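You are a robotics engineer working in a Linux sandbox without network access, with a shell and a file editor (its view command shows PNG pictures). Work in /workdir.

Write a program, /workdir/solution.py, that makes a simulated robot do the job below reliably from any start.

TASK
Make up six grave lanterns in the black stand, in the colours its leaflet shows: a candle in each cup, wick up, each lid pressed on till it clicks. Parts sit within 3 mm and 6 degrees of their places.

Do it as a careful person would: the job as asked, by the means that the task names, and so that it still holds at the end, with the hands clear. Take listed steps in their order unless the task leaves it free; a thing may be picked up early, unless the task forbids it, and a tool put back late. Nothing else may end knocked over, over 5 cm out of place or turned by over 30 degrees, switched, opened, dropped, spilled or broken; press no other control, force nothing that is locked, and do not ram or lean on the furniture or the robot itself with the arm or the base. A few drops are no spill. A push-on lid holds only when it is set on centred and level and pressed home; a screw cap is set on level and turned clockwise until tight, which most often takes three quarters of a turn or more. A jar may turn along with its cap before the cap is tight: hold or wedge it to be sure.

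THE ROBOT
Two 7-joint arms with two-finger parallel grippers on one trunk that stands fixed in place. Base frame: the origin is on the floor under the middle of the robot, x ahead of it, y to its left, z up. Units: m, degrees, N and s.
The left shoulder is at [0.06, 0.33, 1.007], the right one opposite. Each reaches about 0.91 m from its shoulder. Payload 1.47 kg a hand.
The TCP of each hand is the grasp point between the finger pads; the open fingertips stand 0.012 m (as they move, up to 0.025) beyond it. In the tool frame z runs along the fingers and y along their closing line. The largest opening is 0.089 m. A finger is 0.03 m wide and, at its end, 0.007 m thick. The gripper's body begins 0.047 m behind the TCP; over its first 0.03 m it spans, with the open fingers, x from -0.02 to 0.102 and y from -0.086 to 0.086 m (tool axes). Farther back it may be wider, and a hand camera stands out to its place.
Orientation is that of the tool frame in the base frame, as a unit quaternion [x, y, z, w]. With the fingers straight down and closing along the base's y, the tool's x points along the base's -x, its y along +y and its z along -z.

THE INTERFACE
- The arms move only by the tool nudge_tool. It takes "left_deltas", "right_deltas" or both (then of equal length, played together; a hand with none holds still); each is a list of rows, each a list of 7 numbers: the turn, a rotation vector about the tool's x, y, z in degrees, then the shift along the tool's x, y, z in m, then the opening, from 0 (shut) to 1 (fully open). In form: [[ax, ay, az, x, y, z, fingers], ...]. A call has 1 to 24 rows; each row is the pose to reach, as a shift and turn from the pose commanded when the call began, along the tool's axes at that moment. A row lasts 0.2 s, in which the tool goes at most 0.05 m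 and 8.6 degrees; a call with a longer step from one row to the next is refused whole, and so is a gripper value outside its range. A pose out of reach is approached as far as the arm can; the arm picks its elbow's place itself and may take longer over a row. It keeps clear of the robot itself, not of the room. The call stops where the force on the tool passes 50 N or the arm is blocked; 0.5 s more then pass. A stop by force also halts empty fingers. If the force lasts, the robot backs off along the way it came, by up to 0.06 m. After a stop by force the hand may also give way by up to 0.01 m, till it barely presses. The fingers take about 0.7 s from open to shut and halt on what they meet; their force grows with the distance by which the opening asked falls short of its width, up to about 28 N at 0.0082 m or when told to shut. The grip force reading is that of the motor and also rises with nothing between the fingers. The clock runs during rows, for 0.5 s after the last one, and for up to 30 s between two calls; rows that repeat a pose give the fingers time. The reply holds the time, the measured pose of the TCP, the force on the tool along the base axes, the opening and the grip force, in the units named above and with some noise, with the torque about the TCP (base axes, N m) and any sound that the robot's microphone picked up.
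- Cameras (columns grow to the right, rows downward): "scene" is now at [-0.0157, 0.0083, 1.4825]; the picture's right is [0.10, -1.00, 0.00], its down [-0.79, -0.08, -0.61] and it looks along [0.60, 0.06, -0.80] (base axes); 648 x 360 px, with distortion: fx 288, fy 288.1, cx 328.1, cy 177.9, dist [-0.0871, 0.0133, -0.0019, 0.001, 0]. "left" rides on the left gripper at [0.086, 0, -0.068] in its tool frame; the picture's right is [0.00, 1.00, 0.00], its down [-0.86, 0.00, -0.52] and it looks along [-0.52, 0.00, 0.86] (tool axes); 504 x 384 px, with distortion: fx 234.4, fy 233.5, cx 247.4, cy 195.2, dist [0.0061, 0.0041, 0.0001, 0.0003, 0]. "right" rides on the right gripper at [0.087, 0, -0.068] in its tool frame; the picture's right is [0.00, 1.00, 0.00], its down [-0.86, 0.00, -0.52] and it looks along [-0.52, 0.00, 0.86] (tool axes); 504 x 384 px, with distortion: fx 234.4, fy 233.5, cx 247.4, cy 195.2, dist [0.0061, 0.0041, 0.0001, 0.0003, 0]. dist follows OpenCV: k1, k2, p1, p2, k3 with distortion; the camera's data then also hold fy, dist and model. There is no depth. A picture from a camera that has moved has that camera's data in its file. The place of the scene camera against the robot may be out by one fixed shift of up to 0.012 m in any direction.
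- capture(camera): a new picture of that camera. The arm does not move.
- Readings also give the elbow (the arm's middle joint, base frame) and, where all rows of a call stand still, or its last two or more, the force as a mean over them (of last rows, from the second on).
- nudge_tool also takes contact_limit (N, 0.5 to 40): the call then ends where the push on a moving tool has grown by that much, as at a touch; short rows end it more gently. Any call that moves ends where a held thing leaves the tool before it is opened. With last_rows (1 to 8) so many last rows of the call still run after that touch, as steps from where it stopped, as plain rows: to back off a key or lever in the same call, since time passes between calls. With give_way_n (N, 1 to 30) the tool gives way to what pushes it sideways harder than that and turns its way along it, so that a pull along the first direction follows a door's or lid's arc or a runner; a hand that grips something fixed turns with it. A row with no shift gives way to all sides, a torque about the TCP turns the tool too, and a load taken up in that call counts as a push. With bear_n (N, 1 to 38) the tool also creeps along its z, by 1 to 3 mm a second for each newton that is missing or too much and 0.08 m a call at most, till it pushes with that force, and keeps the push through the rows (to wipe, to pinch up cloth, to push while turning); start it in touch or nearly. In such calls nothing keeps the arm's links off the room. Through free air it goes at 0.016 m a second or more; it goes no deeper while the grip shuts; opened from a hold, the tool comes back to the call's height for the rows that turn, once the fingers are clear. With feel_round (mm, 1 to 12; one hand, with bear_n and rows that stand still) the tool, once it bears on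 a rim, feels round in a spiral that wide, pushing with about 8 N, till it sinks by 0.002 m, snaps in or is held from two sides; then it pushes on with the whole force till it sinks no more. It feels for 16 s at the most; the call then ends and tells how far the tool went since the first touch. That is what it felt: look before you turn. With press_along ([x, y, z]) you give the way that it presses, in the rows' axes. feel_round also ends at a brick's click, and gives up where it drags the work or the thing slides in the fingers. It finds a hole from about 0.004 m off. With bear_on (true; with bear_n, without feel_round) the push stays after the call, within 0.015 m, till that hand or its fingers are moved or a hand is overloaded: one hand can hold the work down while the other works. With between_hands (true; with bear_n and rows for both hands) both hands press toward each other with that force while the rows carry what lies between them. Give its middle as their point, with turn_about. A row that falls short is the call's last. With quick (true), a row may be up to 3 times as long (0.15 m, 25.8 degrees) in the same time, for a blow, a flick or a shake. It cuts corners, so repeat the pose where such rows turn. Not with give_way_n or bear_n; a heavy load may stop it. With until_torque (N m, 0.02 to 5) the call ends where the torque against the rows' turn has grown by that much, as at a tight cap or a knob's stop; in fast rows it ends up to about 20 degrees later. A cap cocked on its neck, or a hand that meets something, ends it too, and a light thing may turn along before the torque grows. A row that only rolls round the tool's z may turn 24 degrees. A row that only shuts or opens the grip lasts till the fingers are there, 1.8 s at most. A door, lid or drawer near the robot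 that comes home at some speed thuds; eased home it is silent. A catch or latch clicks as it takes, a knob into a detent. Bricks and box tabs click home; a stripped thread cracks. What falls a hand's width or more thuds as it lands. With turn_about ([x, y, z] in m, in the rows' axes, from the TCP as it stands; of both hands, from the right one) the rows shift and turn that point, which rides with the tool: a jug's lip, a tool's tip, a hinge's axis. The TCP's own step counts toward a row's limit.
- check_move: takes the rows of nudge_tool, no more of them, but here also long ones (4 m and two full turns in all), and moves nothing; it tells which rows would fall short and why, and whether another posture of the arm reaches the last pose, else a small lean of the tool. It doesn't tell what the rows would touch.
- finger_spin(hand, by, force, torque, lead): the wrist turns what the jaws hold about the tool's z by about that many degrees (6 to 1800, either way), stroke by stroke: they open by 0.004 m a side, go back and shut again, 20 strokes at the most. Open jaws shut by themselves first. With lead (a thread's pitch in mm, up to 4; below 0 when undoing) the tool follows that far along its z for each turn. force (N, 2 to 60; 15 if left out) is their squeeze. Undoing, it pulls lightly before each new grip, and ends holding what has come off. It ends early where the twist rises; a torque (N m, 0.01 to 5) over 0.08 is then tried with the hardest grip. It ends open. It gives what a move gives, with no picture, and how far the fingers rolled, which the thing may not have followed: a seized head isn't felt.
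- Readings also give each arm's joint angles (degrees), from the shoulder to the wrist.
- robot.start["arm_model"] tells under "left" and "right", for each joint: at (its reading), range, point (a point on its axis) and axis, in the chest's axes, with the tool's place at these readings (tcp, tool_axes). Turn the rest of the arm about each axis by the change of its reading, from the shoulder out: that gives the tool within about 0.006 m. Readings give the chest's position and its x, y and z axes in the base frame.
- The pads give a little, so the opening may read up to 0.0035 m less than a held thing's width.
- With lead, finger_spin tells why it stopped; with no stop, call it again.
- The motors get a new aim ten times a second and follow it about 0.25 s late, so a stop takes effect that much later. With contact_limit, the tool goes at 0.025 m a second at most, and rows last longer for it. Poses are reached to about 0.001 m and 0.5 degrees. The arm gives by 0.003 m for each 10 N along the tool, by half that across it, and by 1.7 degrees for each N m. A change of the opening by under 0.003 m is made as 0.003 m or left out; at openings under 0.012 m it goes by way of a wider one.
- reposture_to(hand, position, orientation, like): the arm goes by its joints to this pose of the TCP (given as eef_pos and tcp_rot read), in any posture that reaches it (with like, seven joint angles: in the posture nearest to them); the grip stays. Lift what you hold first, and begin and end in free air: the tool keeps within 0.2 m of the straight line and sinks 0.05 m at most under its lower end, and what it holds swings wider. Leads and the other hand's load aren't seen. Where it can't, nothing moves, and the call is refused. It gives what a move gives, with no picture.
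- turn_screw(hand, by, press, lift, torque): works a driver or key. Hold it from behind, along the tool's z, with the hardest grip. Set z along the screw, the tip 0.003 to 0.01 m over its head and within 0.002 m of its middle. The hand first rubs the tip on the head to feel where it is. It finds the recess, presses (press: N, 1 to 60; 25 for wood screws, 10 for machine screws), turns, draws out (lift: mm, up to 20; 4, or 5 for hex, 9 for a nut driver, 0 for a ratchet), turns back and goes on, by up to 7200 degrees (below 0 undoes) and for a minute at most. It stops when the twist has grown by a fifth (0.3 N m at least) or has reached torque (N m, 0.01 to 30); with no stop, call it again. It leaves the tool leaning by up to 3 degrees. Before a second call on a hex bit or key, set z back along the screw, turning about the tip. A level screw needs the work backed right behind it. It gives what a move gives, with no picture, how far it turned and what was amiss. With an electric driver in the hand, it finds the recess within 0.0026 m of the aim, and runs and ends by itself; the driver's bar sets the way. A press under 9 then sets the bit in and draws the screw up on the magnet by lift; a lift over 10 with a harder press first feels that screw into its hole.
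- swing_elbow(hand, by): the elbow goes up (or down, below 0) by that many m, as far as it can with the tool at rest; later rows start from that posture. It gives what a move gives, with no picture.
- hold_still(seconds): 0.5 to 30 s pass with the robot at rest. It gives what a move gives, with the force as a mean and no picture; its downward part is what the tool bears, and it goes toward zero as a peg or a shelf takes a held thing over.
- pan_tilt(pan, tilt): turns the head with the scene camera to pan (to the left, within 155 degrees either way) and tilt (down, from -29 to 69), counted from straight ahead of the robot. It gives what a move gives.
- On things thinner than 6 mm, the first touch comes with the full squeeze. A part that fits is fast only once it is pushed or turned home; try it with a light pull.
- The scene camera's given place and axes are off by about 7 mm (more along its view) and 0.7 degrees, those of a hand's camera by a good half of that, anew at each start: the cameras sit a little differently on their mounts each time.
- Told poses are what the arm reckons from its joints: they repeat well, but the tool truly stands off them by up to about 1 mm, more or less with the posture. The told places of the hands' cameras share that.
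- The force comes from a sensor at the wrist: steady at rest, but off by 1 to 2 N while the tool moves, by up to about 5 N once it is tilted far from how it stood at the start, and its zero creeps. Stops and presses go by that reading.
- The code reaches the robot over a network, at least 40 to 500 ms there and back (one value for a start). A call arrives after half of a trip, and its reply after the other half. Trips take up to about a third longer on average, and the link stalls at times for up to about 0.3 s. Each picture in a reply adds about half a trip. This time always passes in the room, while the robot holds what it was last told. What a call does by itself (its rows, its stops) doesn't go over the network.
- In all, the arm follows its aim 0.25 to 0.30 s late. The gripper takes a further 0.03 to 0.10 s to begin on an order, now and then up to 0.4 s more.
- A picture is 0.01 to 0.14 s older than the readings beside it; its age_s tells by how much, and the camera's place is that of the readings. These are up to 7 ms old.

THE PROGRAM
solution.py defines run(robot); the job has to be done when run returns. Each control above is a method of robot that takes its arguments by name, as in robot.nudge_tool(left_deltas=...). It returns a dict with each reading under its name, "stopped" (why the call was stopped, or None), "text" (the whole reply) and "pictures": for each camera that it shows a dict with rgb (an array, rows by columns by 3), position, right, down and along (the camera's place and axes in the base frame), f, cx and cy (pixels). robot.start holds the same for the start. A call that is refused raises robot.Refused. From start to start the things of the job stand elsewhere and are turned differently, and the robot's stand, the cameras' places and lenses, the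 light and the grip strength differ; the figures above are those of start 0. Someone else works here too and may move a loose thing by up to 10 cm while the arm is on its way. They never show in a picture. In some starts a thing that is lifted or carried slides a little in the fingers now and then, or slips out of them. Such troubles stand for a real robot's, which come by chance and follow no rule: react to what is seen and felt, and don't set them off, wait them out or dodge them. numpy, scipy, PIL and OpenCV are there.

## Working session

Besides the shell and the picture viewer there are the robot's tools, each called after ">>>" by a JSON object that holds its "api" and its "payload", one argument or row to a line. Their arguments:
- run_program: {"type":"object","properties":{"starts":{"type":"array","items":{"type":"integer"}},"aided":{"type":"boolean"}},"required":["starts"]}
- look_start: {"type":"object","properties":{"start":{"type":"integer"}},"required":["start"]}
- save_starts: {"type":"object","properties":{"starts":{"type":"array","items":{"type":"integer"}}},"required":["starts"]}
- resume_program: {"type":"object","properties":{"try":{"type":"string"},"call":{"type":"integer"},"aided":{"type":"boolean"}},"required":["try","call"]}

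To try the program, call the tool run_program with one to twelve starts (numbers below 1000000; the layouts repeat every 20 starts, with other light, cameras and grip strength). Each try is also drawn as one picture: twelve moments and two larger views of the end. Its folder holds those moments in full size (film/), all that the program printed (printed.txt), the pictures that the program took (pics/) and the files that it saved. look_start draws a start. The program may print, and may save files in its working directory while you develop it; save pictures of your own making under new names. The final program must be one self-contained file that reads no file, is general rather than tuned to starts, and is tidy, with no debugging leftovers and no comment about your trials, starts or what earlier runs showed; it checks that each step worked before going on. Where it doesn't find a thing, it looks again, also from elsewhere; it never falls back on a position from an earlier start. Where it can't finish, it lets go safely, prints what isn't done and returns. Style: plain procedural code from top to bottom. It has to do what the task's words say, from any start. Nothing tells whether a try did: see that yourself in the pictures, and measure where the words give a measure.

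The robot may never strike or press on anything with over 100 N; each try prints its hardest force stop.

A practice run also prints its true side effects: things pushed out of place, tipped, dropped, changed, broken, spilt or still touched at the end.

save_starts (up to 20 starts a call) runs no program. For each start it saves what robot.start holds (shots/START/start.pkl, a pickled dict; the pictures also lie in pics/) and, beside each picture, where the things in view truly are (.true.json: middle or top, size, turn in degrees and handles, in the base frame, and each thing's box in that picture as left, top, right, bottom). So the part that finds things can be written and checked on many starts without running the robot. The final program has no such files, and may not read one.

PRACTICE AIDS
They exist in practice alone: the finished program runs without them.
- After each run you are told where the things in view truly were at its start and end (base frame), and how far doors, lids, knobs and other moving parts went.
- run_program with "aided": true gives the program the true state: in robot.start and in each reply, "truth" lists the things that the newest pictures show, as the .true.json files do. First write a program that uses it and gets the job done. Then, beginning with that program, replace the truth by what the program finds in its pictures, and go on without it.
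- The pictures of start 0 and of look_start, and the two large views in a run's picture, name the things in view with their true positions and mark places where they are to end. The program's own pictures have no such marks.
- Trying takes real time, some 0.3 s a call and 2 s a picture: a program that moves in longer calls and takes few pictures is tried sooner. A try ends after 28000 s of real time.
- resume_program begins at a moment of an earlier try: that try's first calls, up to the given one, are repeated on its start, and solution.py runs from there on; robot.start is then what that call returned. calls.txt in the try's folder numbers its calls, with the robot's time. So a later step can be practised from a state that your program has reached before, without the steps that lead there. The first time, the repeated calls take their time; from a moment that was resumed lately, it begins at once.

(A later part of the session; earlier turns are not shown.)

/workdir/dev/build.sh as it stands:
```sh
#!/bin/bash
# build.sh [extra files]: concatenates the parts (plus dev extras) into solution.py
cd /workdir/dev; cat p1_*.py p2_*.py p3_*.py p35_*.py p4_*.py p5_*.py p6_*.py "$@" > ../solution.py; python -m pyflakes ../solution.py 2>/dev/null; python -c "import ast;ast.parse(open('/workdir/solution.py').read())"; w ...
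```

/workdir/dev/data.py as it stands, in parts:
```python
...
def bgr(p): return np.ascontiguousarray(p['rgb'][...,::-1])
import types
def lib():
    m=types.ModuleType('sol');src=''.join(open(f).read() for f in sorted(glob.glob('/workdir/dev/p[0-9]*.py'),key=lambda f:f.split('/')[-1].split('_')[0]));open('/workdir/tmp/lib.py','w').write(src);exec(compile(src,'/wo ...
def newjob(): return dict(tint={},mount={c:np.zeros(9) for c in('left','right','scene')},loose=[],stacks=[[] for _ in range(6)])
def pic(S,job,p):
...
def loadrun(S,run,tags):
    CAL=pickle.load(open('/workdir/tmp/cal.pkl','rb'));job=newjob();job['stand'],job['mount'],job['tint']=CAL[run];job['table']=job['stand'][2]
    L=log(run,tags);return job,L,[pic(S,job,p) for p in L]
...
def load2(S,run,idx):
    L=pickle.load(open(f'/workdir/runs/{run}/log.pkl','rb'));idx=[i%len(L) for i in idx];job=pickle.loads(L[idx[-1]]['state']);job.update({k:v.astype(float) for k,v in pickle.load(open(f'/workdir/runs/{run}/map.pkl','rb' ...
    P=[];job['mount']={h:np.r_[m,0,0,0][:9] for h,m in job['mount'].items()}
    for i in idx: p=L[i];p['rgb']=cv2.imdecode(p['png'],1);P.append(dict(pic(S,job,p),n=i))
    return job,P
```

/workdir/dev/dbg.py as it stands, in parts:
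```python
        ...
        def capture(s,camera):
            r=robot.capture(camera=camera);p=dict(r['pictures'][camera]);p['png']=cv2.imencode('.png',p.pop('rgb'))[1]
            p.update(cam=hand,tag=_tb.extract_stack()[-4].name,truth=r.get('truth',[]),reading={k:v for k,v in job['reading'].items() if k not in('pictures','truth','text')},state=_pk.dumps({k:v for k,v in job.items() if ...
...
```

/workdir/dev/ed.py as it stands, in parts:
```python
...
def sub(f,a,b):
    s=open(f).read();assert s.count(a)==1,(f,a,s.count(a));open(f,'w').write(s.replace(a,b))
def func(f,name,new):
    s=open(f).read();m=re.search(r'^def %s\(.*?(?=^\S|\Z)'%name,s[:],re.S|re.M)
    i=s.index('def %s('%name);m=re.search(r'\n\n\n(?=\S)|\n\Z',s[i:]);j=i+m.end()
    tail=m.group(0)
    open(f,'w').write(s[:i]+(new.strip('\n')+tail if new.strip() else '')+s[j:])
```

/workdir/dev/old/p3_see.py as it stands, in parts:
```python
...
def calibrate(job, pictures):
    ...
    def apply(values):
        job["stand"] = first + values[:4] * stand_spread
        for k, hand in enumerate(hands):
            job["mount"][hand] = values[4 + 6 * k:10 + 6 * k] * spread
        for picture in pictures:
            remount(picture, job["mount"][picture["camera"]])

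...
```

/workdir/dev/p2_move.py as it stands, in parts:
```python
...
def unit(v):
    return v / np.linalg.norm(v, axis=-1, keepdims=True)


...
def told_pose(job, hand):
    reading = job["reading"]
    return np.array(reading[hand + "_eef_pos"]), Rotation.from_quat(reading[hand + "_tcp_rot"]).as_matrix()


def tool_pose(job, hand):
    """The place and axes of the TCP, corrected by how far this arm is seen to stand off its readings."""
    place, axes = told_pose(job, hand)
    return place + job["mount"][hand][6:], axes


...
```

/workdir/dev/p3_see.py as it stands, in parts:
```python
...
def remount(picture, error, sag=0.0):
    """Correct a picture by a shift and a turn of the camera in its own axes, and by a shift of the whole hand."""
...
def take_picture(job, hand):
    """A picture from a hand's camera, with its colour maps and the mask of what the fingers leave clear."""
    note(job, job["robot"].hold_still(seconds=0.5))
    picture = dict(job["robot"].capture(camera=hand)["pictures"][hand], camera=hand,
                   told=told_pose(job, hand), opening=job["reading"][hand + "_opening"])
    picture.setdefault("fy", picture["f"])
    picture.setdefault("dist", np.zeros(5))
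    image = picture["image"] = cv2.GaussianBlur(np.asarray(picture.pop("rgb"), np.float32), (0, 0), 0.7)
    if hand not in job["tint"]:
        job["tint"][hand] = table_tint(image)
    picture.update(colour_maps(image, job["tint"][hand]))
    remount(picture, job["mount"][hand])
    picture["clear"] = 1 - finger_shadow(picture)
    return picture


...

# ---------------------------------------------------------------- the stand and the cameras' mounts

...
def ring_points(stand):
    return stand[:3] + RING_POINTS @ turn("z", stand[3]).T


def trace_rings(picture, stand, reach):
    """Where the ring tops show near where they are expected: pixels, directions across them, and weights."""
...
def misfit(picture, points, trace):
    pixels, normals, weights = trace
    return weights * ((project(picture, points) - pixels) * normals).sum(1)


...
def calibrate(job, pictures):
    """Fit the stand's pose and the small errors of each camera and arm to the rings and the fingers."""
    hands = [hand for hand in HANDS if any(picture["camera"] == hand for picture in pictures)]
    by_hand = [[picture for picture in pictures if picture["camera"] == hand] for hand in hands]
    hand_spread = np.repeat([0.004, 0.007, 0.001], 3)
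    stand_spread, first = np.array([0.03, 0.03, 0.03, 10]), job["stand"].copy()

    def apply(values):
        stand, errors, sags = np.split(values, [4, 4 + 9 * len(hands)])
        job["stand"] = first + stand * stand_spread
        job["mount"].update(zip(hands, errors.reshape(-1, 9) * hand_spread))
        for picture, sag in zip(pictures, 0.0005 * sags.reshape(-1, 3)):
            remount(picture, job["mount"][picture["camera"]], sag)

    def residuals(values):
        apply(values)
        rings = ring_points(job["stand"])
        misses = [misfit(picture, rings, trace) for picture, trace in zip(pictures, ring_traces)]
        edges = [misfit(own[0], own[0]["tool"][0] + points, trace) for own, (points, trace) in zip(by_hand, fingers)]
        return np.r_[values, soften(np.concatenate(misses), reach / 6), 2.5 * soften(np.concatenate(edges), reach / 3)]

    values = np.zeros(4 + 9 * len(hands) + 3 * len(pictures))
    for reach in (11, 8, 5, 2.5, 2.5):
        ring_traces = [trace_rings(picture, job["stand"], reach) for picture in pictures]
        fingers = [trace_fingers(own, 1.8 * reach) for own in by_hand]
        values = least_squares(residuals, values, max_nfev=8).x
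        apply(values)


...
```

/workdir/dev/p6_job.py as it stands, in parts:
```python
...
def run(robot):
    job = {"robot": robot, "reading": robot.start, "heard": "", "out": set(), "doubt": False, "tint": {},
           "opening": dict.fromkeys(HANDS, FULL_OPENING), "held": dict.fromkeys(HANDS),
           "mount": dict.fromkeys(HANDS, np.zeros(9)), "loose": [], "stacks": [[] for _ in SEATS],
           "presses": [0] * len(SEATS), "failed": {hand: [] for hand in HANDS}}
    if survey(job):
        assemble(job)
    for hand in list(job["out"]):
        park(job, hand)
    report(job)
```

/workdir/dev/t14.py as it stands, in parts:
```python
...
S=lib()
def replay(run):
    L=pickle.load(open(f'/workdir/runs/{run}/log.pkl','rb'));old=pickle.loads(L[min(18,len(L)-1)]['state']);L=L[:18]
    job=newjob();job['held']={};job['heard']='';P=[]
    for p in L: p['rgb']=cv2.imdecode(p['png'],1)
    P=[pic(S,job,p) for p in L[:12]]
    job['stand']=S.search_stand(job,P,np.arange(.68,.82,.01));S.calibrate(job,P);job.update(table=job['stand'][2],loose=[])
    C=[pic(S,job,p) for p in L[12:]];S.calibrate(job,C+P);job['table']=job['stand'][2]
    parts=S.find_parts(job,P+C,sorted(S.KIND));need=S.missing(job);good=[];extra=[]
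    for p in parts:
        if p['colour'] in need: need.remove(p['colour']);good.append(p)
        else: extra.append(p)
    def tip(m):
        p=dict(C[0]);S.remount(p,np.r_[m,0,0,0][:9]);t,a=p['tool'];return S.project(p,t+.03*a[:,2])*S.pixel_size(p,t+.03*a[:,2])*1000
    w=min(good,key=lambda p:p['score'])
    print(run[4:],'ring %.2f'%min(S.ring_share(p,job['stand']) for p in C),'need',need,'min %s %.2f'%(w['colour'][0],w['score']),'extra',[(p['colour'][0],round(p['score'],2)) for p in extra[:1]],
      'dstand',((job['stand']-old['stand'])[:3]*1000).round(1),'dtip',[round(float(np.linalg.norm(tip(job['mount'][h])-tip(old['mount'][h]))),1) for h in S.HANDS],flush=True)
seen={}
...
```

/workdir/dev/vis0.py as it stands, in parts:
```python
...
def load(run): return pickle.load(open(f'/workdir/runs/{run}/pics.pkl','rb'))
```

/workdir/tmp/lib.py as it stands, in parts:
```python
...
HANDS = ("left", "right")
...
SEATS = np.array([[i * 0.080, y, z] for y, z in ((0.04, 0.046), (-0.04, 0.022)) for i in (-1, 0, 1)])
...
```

```bash
cd /workdir/dev; cp p2_move.py old/p2_move_v33.py; cp p3_see.py old/p3_see_v33.py; python - <<'E'
from ed import *
func('p2_move.py','tool_pose','''
def joint_twists(job, hand):
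    """For each joint of an arm as it stands now, the turn and the shift of the origin that a radian of it makes."""
    arm, reading = job["arms"][hand], job["reading"]
    place, axes = np.array(reading["chest position"]), np.array(reading["chest axes"]).T
    twists = []
    for rest, angle, point, axis in zip(arm["at"], reading[hand + "_joint angles"], arm["point"], arm["axis"]):
        point, axis = place + axes @ point, unit(axes @ axis)
        twists.append(np.r_[axis, np.cross(point, axis)])
        swing = Rotation.from_rotvec((angle - rest) * axis, degrees=True).as_matrix()
        place, axes = point + swing @ (place - point), swing @ axes
    return np.array(twists)


def twisted(place, axes, twist):
    swing = Rotation.from_rotvec(twist[:3]).as_matrix()
    return swing @ place + twist[3:], swing @ axes


def tool_pose(job, hand):
    """The place and axes of the TCP, corrected by how far the joints are seen to stand off their readings."""
    return twisted(*told_pose(job, hand), job["errors"][hand][6:] @ joint_twists(job, hand))
''')
func('p3_see.py','remount','''
def correct(picture, errors):
    """Correct a picture by a hand's errors: a shift and a turn of the camera in its own axes, and one of each joint."""
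    twist = errors[6:] @ picture["twists"]
    eye, axes = twisted(picture["position"], np.c_[picture["right"], picture["down"], picture["along"]], twist)
    picture["eye"] = eye + axes @ errors[:3]
    picture["axes"] = Rotation.from_rotvec(errors[3:6]).as_matrix() @ axes.T
    picture["tool"] = twisted(*picture["told"], twist)
''')
sub('p3_see.py','''    picture = dict(job["robot"].capture(camera=hand)["pictures"][hand], camera=hand,
                   told=told_pose(job, hand), opening=job["reading"][hand + "_opening"])''','''    picture = dict(job["robot"].capture(camera=hand)["pictures"][hand], camera=hand, told=told_pose(job, hand),
                   twists=joint_twists(job, hand), opening=job["reading"][hand + "_opening"])''')
sub('p3_see.py','remount(picture, job["mount"][hand])','correct(picture, job["errors"][hand])')
sub('p3_see.py','np.repeat([0.004, 0.007, 0.001], 3)','np.repeat([0.004, 0.007, 0.003], [3, 3, 7])')
sub('p3_see.py','''        stand, errors, sags = np.split(values, [4, 4 + 9 * len(hands)])
        job["stand"] = first + stand * stand_spread
        job["mount"].update(zip(hands, errors.reshape(-1, 9) * hand_spread))
        for picture, sag in zip(pictures, 0.0005 * sags.reshape(-1, 3)):
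            remount(picture, job["mount"][picture["camera"]], sag)
''','''        job["stand"] = first + values[:4] * stand_spread
        job["errors"].update(zip(hands, values[4:].reshape(len(hands), -1) * hand_spread))
        for picture in pictures:
            correct(picture, job["errors"][picture["camera"]])
''')
sub('p3_see.py','np.zeros(4 + 9 * len(hands) + 3 * len(pictures))','np.zeros(4 + len(hand_spread) * len(hands))')
sub('p3_see.py',"the stand and the cameras' mounts","the stand, and the errors of cameras and arms")
sub('p6_job.py','''           "mount": dict.fromkeys(HANDS, np.zeros(9)), "loose": [], "stacks": [[] for _ in SEATS],
           "presses": [0] * len(SEATS), "failed": {hand: [] for hand in HANDS}}''','''           "arms": robot.start["arm_model"], "errors": dict.fromkeys(HANDS, np.zeros(13)), "loose": [],
           "stacks": [[] for _ in SEATS], "presses": [0] * len(SEATS), "failed": {hand: [] for hand in HANDS}}''')
sub('dbg.py',"job['mount']","job['errors']")
sub('data.py',"mount={c:np.zeros(9) for c in('left','right','scene')}","arms=ARMS,errors={c:np.zeros(13) for c in('left','right')}")
sub('data.py',"import types\n","import types\nARMS=pickle.load(open('/workdir/shots/207/start.pkl','rb'))['arm_model']\n")
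sub('data.py',"job['mount']={h:np.r_[m,0,0,0][:9] for h,m in job['mount'].items()}","job.setdefault('arms',ARMS)\n    if 'mount' in job: job['errors']={h:np.r_[m[:6],np.zeros(7)] for h,m in job['mount'].items()}")
s=open('t14.py').read();i=s.index('    def tip(m)');j=s.index('    w=min(good')
s=s[:i]+s[j:];i=s.index("      'dstand'");j=s.index('seen={}')
s=s[:i]+"""      'rms %.2f'%np.concatenate([(lambda a:a[a!=0])(S.misfit(p,S.ring_points(job['stand']),S.trace_rings(p,job['stand'],2.5))) for p in C]).std(),'dtrue',(job['stand'][:3]*1000-true(run)).round(1),'J',[round(float(np.degrees(np.abs(job['errors'][h][6:]).max())),2) for h in S.HANDS],flush=True)
def true(run):
    import json
    try: t=json.load(open(f'/workdir/shots/{run.split("start")[1]}/pics/000_scene.true.json'))
    except Exception: return np.nan
    t=t if isinstance(t,list) else t.get('things',t);x=[x for x in t if 'stand' in x['name']][0];return 1000*np.array([*x['centre'][:2],x['foot_top_z'][0]])
"""+s[j:]
open('t14.py','w').write(s)
E
awk 'length>120' p*.py; (timeout 570 python t14.py 0 > ../tmp/a.txt 2>&1 &  timeout 570 python t14.py 1 > ../tmp/b.txt 2>&1; wait); cat ../tmp/a.txt ../tmp/b.txt
```

```text
start21 ring 1.00 need [] min g 0.88 extra [('w', 0.4)] rms 0.23 dtrue [nan nan nan] J [0.14, 0.15]
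start25 ring 1.00 need [] min w 0.83 extra [('w', 0.44)] rms 0.15 dtrue [nan nan nan] J [0.12, 0.06]
start40 ring 1.00 need [] min b 0.82 extra [('w', 0.35)] rms 0.17 dtrue [nan nan nan] J [0.06, 0.1]
start43 ring 1.00 need [] min g 0.87 extra [('w', 0.49)] rms 0.17 dtrue [nan nan nan] J [0.09, 0.19]
start45 ring 1.00 need [] min w 0.83 extra [('w', 0.41)] rms 0.19 dtrue [nan nan nan] J [0.13, 0.12]
start47 ring 1.00 need [] min g 0.89 extra [('w', 0.51)] rms 0.17 dtrue [nan nan nan] J [0.05, 0.13]
start49 ring 1.00 need [] min w 0.86 extra [('w', 0.42)] rms 0.20 dtrue [nan nan nan] J [0.13, 0.14]
start31 ring 1.00 need [] min r 0.84 extra [('w', 0.5)] rms 0.21 dtrue [-0.4  0.   0.4] J [0.08, 0.06]
start35 ring 1.00 need [] min r 0.87 extra [('w', 0.45)] rms 0.18 dtrue [-0.7 -0.1  0.2] J [0.12, 0.21]
start38 ring 1.00 need [] min y 0.82 extra [('w', 0.36)] rms 0.19 dtrue [nan nan nan] J [0.18, 0.17]
start34 ring 1.00 need [] min b 0.87 extra [('w', 0.47)] rms 0.17 dtrue [nan nan nan] J [0.08, 0.04]
start39 ring 0.99 need [] min r 0.84 extra [('w', 0.46)] rms 0.24 dtrue [nan nan nan] J [0.15, 0.19]
start13 ring 1.00 need [] min r 0.87 extra [('w', 0.47)] rms 0.19 dtrue [-0.3  0.5  0.3] J [0.12, 0.06]
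start51 ring 1.00 need [] min r 0.84 extra [('w', 0.52)] rms 0.25 dtrue [nan nan nan] J [0.06, 0.12]
start53 ring 1.00 need [] min r 0.85 extra [('w', 0.38)] rms 0.20 dtrue [nan nan nan] J [0.07, 0.1]
start55 ring 1.00 need [] min r 0.88 extra [('w', 0.46)] rms 0.19 dtrue [nan nan nan] J [0.18, 0.18]
start57 ring 1.00 need [] min w 0.83 extra [('r', 0.4)] rms 0.19 dtrue [nan nan nan] J [0.03, 0.04]
start59 ring 0.99 need [] min g 0.89 extra [('w', 0.41)] rms 0.22 dtrue [nan nan nan] J [0.13, 0.04]
start121 ring 1.00 need [] min g 0.84 extra [('w', 0.42)] rms 0.19 dtrue [-0.3 -0.   0.4] J [0.13, 0.15]
start149 ring 1.00 need [] min w 0.86 extra [('w', 0.37)] rms 0.19 dtrue [-0.1  0.1  0.6] J [0.15, 0.08]
start203 ring 1.00 need [] min w 0.87 extra [('w', 0.52)] rms 0.17 dtrue [ 0.4 -0.2  0.6] J [0.06, 0.09]
start207 ring 1.00 need [] min g 0.89 extra [('w', 0.43)] rms 0.17 dtrue [-0.5 -0.4  0.5] J [0.19, 0.3]
start24 ring 0.99 need [] min y 0.82 extra [('w', 0.5)] rms 0.19 dtrue [nan nan nan] J [0.14, 0.1]
start26 ring 1.00 need [] min g 0.92 extra [('w', 0.44)] rms 0.18 dtrue [nan nan nan] J [0.07, 0.16]
start42 ring 1.00 need [] min y 0.89 extra [('w', 0.39)] rms 0.21 dtrue [nan nan nan] J [0.07, 0.07]
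start44 ring 1.00 need [] min r 0.84 extra [('w', 0.43)] rms 0.21 dtrue [nan nan nan] J [0.09, 0.1]
start46 ring 0.99 need [] min g 0.92 extra [('w', 0.47)] rms 0.20 dtrue [nan nan nan] J [0.15, 0.06]
start48 ring 1.00 need [] min r 0.83 extra [('r', 0.44)] rms 0.19 dtrue [nan nan nan] J [0.06, 0.08]
start50 ring 1.00 need [] min g 0.81 extra [('w', 0.37)] rms 0.18 dtrue [nan nan nan] J [0.18, 0.15]
start33 ring 0.99 need [] min b 0.88 extra [('w', 0.46)] rms 0.23 dtrue [nan nan nan] J [0.06, 0.07]
start37 ring 1.00 need [] min w 0.84 extra [('w', 0.44)] rms 0.18 dtrue [nan nan nan] J [0.08, 0.1]
start32 ring 1.00 need [] min g 0.86 extra [('r', 0.43)] rms 0.20 dtrue [nan nan nan] J [0.16, 0.08]
start36 ring 1.00 need [] min r 0.84 extra [('w', 0.4)] rms 0.21 dtrue [nan nan nan] J [0.19, 0.13]
start11 ring 1.00 need [] min r 0.84 extra [('w', 0.5)] rms 0.16 dtrue [-0.3 -0.5  0.1] J [0.13, 0.1]
start15 ring 0.99 need [] min g 0.86 extra [('w', 0.55)] rms 0.22 dtrue [-0.5  0.1  0.1] J [0.1, 0.11]
start52 ring 1.00 need [] min w 0.86 extra [('w', 0.33)] rms 0.18 dtrue [nan nan nan] J [0.17, 0.12]
start54 ring 1.00 need [] min b 0.87 extra [('w', 0.49)] rms 0.18 dtrue [nan nan nan] J [0.06, 0.06]
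start56 ring 1.00 need [] min r 0.86 extra [('w', 0.43)] rms 0.22 dtrue [-0.4 -0.7  0.4] J [0.18, 0.07]
start58 ring 1.00 need [] min y 0.85 extra [('w', 0.48)] rms 0.19 dtrue [nan nan nan] J [0.06, 0.07]
start61 ring 1.00 need [] min g 0.85 extra [('w', 0.41)] rms 0.19 dtrue [nan nan nan] J [0.08, 0.12]
start134 ring 1.00 need [] min b 0.86 extra [('w', 0.47)] rms 0.20 dtrue [-0.8  0.5  0.3] J [0.07, 0.04]
start171 ring 1.00 need [] min r 0.84 extra [('w', 0.52)] rms 0.19 dtrue [-0.2 -0.7  0.4] J [0.1, 0.08]
start205 ring 1.00 need [] min w 0.85 extra [('w', 0.41)] rms 0.21 dtrue [-0.8 -0.6 -0.2] J [0.09, 0.24]
start208 ring 1.00 need [] min r 0.83 extra [('w', 0.46)] rms 0.19 dtrue [-0.2  0.   0. ] J [0.12, 0.1]
```

```bash
cd /workdir/dev; ./build.sh dbg.py
```

```text
1752 ../solution.py
```

>>> {"api": "run_program", "payload": {
  "starts": [207,205,35]
}}

```text
start 207: the program ran to its end; ended at 1136 s after 661 calls; force stops 0; side effects: none; picture: runs/035_start207/film.png
truly, at the start (base frame, m): lantern stand middle [0.629, 0.034, 0.771], turned -107.0 degrees; red lantern cup middle [0.527, 0.319, 0.777], turned -91.0 degrees; wax candle middle [0.827, 0.297, 0.778], turned 41.0 degrees; blue lantern cup middle [0.563, 0.235, 0.777], turned -97.0 degrees; wax candle middle [0.749, 0.389, 0.778], turned -50.0 degrees; red lantern cup middle [0.594, 0.393, 0.777], turned -146.0 degrees; wax candle middle [0.745, -0.254, 0.778], turned 154.0 degrees; yellow lantern cup middle [0.482, 0.223, 0.777], turned -66.0 degrees; wax candle middle [0.527, -0.175, 0.778], turned 91.0 degrees; red lantern cup middle [0.726, 0.234, 0.777], turned 81.0 degrees; wax candle middle [0.431, 0.111, 0.778], turned 24.0 degrees; yellow lantern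 cup middle [0.651, 0.273, 0.777], turned -115.0 degrees; wax candle middle [0.474, 0.036, 0.778], turned 5.0 degrees; lantern lid middle [0.46, -0.137, 0.756], turned -108.0 degrees; lantern lid middle [0.397, -0.219, 0.756], turned -89.0 degrees; lantern lid middle [0.449, -0.047, 0.756], turned 127.0 degrees
truly, at the end (base frame, m): lantern stand middle [0.629, 0.034, 0.771], turned -107.0 degrees; red lantern cup middle [0.645, -0.054, 0.823], turned -132.0 degrees; blue lantern cup middle [0.668, 0.022, 0.823], turned -95.0 degrees; red lantern cup middle [0.691, 0.098, 0.823], turned -143.0 degrees; yellow lantern cup middle [0.568, -0.031, 0.799], turned -117.0 degrees; red lantern cup middle [0.591, 0.046, 0.799], turned 3.0 degrees; yellow lantern cup middle [0.615, 0.121, 0.799], turned -129.0 degrees; lantern lid middle [0.568, -0.031, 0.841], turned -94.0 degrees; lantern lid middle [0.691, 0.098, 0.865], turned 19.0 degrees; lantern lid middle [0.615, 0.121, 0.841], turned 151.0 degrees; lantern lid middle [0.668, 0.022, 0.865], turned 74.0 degrees; lantern lid middle [0.591, 0.046, 0.841], turned 56.0 degrees; lantern lid middle [0.645, -0.054, 0.865], turned -90.0 degrees; pressing block middle [0.514, 0.54, 0.773], turned -97.0 degrees; press spindle middle [0.599, 0.489, 0.791], turned -97.0 degrees; pressing plate middle [0.539, 0.642, 0.764], turned -97.0 degrees
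All six lanterns are made up, and each lid clicked.
pick_up  right gold@(521.7,-271.5,742.3) s0.98 [(521.7,-271.5,766.5) h7/l0] -> False | !!
sight -> None | (0.0,0.0,0.0) m0.00/1.00 pic75 !!
cpu 41 pics 98

start 205: the program ran to its end; ended at 1058 s after 617 calls; force stops 0; side effects: none; picture: runs/035_start205/film.png
truly, at the start (base frame, m): lantern stand middle [0.664, -0.02, 0.762], turned -89.0 degrees; red lantern cup middle [0.688, 0.356, 0.768], turned -159.0 degrees; wax candle middle [0.737, 0.244, 0.769], turned -4.0 degrees; blue lantern cup middle [0.472, 0.149, 0.768], turned -88.0 degrees; wax candle middle [0.799, 0.334, 0.769], turned 82.0 degrees; red lantern cup middle [0.468, 0.236, 0.768], turned 148.0 degrees; wax candle middle [0.669, -0.179, 0.769], turned -88.0 degrees; yellow lantern cup middle [0.521, 0.324, 0.768], turned -97.0 degrees; wax candle middle [0.528, -0.025, 0.769], turned 139.0 degrees; red lantern cup middle [0.648, 0.159, 0.768], turned -85.0 degrees; wax candle middle [0.432, 0.36, 0.769], turned 135.0 degrees; yellow lantern cup middle [0.565, 0.221, 0.768], turned -81.0 degrees; wax candle middle [0.545, -0.091, 0.769], turned -98.0 degrees; lantern lid middle [0.477, -0.183, 0.747], turned -104.0 degrees; lantern lid middle [0.597, -0.273, 0.747], turned -75.0 degrees; lantern lid middle [0.567, -0.194, 0.747], turned -91.0 degrees
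truly, at the end (base frame, m): lantern stand middle [0.664, -0.02, 0.762], turned -89.0 degrees; red lantern cup middle [0.624, -0.021, 0.79], turned 117.0 degrees; blue lantern cup middle [0.704, -0.021, 0.814], turned -121.0 degrees; red lantern cup middle [0.705, -0.1, 0.814], turned 175.0 degrees; wax candle middle [0.702, 0.06, 0.819], turned -86.0 degrees; yellow lantern cup middle [0.623, 0.06, 0.79], turned -112.0 degrees; red lantern cup middle [0.702, 0.06, 0.814], turned -74.0 degrees; yellow lantern cup middle [0.625, -0.101, 0.79], turned -126.0 degrees; lantern lid middle [0.704, -0.021, 0.855], turned -99.0 degrees; lantern lid middle [0.623, 0.06, 0.831], turned -16.0 degrees; lantern lid middle [0.625, -0.101, 0.831], turned -64.0 degrees; lantern lid middle [0.705, -0.1, 0.855], turned 137.0 degrees; lantern lid middle [0.624, -0.021, 0.831], turned -154.0 degrees; lantern lid middle [0.702, 0.06, 0.855], turned -143.0 degrees; pressing plate middle [0.463, 0.577, 0.755], turned -88.0 degrees; star nut middle [0.553, 0.596, 0.742], turned -88.0 degrees
All six lanterns are made up, and each lid clicked.

cpu 35 pics 93

start 35: the program ran to its end; ended at 987 s after 643 calls; force stops 0; side effects: none; picture: runs/035_start35/film.png
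truly, at the start (base frame, m): lantern stand middle [0.626, 0.084, 0.765], turned -85.0 degrees; red lantern cup middle [0.461, 0.499, 0.771], turned 52.0 degrees; wax candle middle [0.85, 0.361, 0.772], turned -152.0 degrees; blue lantern cup middle [0.529, 0.35, 0.771], turned 72.0 degrees; wax candle middle [0.614, 0.349, 0.772], turned -69.0 degrees; red lantern cup middle [0.477, 0.227, 0.771], turned -75.0 degrees; wax candle middle [0.743, -0.197, 0.772], turned 82.0 degrees; yellow lantern cup middle [0.603, 0.43, 0.771], turned -70.0 degrees; wax candle middle [0.664, -0.233, 0.772], turned 158.0 degrees; red lantern cup middle [0.645, 0.271, 0.771], turned -86.0 degrees; wax candle middle [0.413, 0.01, 0.772], turned 13.0 degrees; yellow lantern cup middle [0.762, 0.38, 0.771], turned 12.0 degrees; wax candle middle [0.525, -0.09, 0.772], turned 138.0 degrees; lantern lid middle [0.477, 0.089, 0.75], turned -40.0 degrees; lantern lid middle [0.387, -0.185, 0.75], turned -179.0 degrees; lantern lid middle [0.411, -0.062, 0.75], turned 175.0 degrees
truly, at the end (base frame, m): lantern stand middle [0.626, 0.084, 0.765], turned -85.0 degrees; red lantern cup middle [0.586, 0.081, 0.793], turned -85.0 degrees; blue lantern cup middle [0.666, 0.087, 0.817], turned -12.0 degrees; red lantern cup middle [0.673, 0.008, 0.817], turned -48.0 degrees; yellow lantern cup middle [0.592, 0.001, 0.793], turned -102.0 degrees; red lantern cup middle [0.659, 0.167, 0.817], turned -166.0 degrees; yellow lantern cup middle [0.579, 0.16, 0.793], turned -1.0 degrees; lantern lid middle [0.666, 0.087, 0.858], turned -52.0 degrees; lantern lid middle [0.579, 0.16, 0.834], turned -160.0 degrees; lantern lid middle [0.659, 0.167, 0.858], turned 158.0 degrees; lantern lid middle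 [0.673, 0.008, 0.858], turned 136.0 degrees; lantern lid middle [0.592, 0.001, 0.834], turned -8.0 degrees; lantern lid middle [0.586, 0.081, 0.834], turned 138.0 degrees; press spindle middle [0.574, 0.534, 0.785], turned -94.0 degrees; pressing block middle [0.487, 0.58, 0.767], turned -94.0 degrees; pressing plate middle [0.507, 0.684, 0.758], turned -94.0 degrees
All six lanterns are made up, and each lid clicked.

cpu 38 pics 93
```

```bash
cd /workdir/runs; for r in 035_start207 035_start205 035_start35; do echo $r; echo -n "press: "; grep -A4 -E "^press_lid" $r/trace.txt | grep -E "guarded" | awk '{printf "%s ",$4}'; echo; echo -n "lower: "; grep -A2 -E "lower_in" $r/trace.txt | grep guarded | awk '{printf "%s%s ",substr($2,1,1),$4}'; echo; grep -E "slid" $r/trace.txt | tr '\n' ';'; echo; grep -E "^  locate_seat" $r/trace.txt | sed -E 's/.*\| //' | head -18| tr '\n' ' '; echo; grep -E "  sight" $r/trace.txt | sed -E 's/.*\| //; s/ m.*//' | tr '\n' ' '; echo; done
```

```text
035_start207
press: 5.4 5.5 5.3 5.4 5.5 5.6 
lower: F3.3 F3.4 F3.2 F3.1 F3.9 F3.6 T-0.1 T0.1 T0.1 T0.2 T0.5 T0.2 F4.3 F3.3 T3.5 F3.7 F3.8 T1.6 
  !! slid pic 93 (-1.0,-0.2,3.1) 0.7 deg;
(-0.2,-0.2,0.0) q1.00 (-0.2,-0.4,0.0) q1.00 (0.0,-0.2,0.0) q1.00 (-0.4,-0.1,0.0) q1.00 (-0.3,0.1,0.0) q1.00 (-0.1,-0.0,0.0) q1.00 (0.8,0.0,0.0) q1.00 (0.2,0.3,0.0) q1.00 (-0.1,-0.3,0.0) q1.00 (0.6,-0.1,0.0) q1.00 (0.1,-0.1,0.0) q0.93 (-0.2,-0.8,0.0) q0.81 (0.6,-0.8,0.0) q1.00 (0.2,-0.5,0.0) q0.99 (0.8,1.2,0.0) q0.99 (0.2,-0.3,0.0) q0.99 (-0.1,0.7,0.0) q0.98 (0.4,0.2,0.0) q0.95 
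(0.0,-0.5,-0.2) (-0.4,-0.1,-0.0) (-0.1,-0.2,-0.1) (-0.8,-0.3,0.1) (0.1,-0.8,-0.1) (-0.5,-0.5,0.1) (0.0,-1.2,0.0) (-0.6,-0.0,-0.1) (-0.2,-0.3,-0.1) (-0.4,-0.5,-0.3) (-0.1,-0.6,-0.2) (-0.6,-0.2,-0.2) (-0.3,-0.2,-0.0) (-0.6,0.3,-0.1) (-0.6,-0.1,-0.0) (-0.4,0.4,-0.2) (0.3,-0.6,0.0) (-0.0,0.1,-0.2) (0.1,-0.2,-0.0) (-0.1,0.4,-0.2) (-0.2,0.2,-0.1) (-0.2,-0.0,-0.2) (-0.1,-0.6,-0.0) (0.1,0.0,-0.2) (0.1,0.3,0.1) (-0.6,0.0,0.0) (0.4,0.2,0.1) (-0.7,-0.3,0.3) (0.0,0.5,0.0) (0.0,0.0,0.0) (-0.2,0.8,0.1) (-0.4,-0.4,-0.0) (-0.2,-0.2,-0.0) (0.1,0.3,-0.0) (0.1,0.8,0.0) (-0.3,0.2,0.4) (-0.5,0.1,0.0) (-0.2,0.0,-0.1) 
035_start205
press: 5.1 4.9 5.2 5.0 5.6 5.4 
lower: F3.4 T3.6 F4.2 F3.5 F4.0 T3.2 T0.2 T-0.2 T0.0 T-0.4 T0.7 T0.4 T3.1 F3.4 F4.0 F4.0 F3.7 F5.1 
  !! slid pic 52 (-0.5,-0.2,3.0) 0.6 deg;
(-0.1,-0.3,0.0) q1.00 (-0.0,0.1,0.0) q1.00 (-0.1,0.1,0.0) q1.00 (-0.1,-0.1,0.0) q1.00 (-0.5,-0.2,0.0) q0.96 (-0.4,0.0,0.0) q1.00 (-0.1,0.3,0.0) q1.00 (-0.2,-0.6,0.0) q1.00 (-1.2,-0.8,0.0) q0.80 (0.5,-0.2,0.0) q1.00 (-0.1,-0.4,0.0) q0.70 (-0.0,-0.4,0.0) q0.92 (0.1,0.8,0.0) q1.00 (0.1,-0.2,0.0) q0.99 (0.7,0.3,0.0) q1.00 (-0.5,-0.0,0.0) q1.00 (-0.0,-0.6,0.0) q1.00 (-1.9,-0.5,0.0) q0.91 
(0.3,-0.8,-0.0) (-0.0,0.3,0.1) (0.2,-0.4,-0.2) (-0.0,-0.1,-0.1) (-0.2,-0.1,-0.3) (-0.1,0.0,-0.4) (0.2,-0.3,-0.1) (-0.0,0.2,-0.2) (-0.0,-0.4,-0.1) (-0.9,0.1,-0.4) (-0.6,-0.6,-0.2) (-0.5,-0.9,-0.1) (-0.3,-0.3,-0.0) (-0.0,0.1,-0.2) (-0.3,-0.7,-0.0) (-0.7,0.5,-0.3) (-0.8,-0.1,-0.0) (-0.1,-0.1,-0.2) (-0.1,0.2,0.0) (-0.0,-0.0,-0.1) (-0.2,-0.5,-0.0) (0.0,-0.0,-0.1) (-0.8,-0.2,0.0) (-0.1,-0.3,-0.1) (0.3,0.8,0.1) (-0.4,0.4,0.3) (0.0,-0.4,0.1) (-0.2,-0.2,0.2) (0.3,1.1,0.0) (-0.4,-0.4,-0.1) (0.1,0.7,0.1) (-0.4,0.2,0.1) (-0.1,1.1,0.1) (-0.2,-0.2,0.0) (0.2,0.6,0.1) (0.1,0.1,-0.3) 
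035_start35
press: 4.7 5.6 5.8 4.8 4.7 4.8 
lower: T3.8 T2.4 T2.6 F3.1 F2.4 F3.5 T0.1 T0.2 T-0.3 T0.8 T0.6 T0.7 F4.2 T3.5 F4.1 F3.8 T3.6 T1.8 
  !! slid pic 52 (-1.2,-0.2,2.4) 0.8 deg;  !! slid pic 88 (-0.4,-0.2,2.2) 0.3 deg;
(-0.3,0.1,0.0) q1.00 (-0.2,-0.6,0.0) q1.00 (-0.1,-0.5,0.0) q1.00 (-0.0,-0.3,0.0) q0.96 (-0.4,-0.2,0.0) q0.96 (0.2,0.1,0.0) q1.00 (0.2,-0.7,0.0) q1.00 (0.5,-0.7,0.0) q1.00 (0.4,-1.0,0.0) q0.95 (0.3,-0.3,0.0) q1.00 (0.2,-0.1,0.0) q0.73 (-2.7,0.7,0.0) q0.77 (0.0,-1.5,0.0) q1.00 (0.3,-0.2,0.0) q0.98 (0.3,0.1,0.0) q1.00 (-0.1,-0.5,0.0) q1.00 (-0.7,-1.0,0.0) q1.00 (0.4,-0.1,0.0) q1.00 
(0.3,0.2,-0.2) (-0.2,-0.1,-0.2) (-0.3,-1.3,-0.1) (-0.6,-0.1,0.2) (0.4,-0.4,-0.1) (-1.3,-0.5,0.1) (0.7,-1.1,-0.3) (-0.4,0.1,-0.1) (0.6,-0.6,-0.1) (-1.1,-0.2,0.1) (-0.5,0.2,-0.3) (0.8,-0.6,-0.3) (0.5,-0.2,-0.0) (-1.1,-0.1,-0.2) (-0.1,0.2,-0.1) (-0.5,0.3,-0.2) (-0.1,-0.4,-0.1) (-0.1,0.0,-0.4) (-0.2,0.2,0.1) (0.3,-0.2,-0.2) (0.1,-0.3,-0.1) (0.1,-0.1,-0.2) (0.1,-1.1,-0.1) (0.3,-0.5,-0.4) (-0.0,0.1,-0.1) (-0.3,0.1,-0.3) (0.4,0.3,0.1) (-0.3,-0.0,0.2) (0.2,0.2,0.1) (-0.1,0.6,0.2) (0.6,0.8,0.0) (-0.1,0.1,-0.1) (-0.1,0.1,-0.0) (0.0,0.0,0.0) (-0.3,0.8,0.0) (0.0,-0.7,-0.1) 
```

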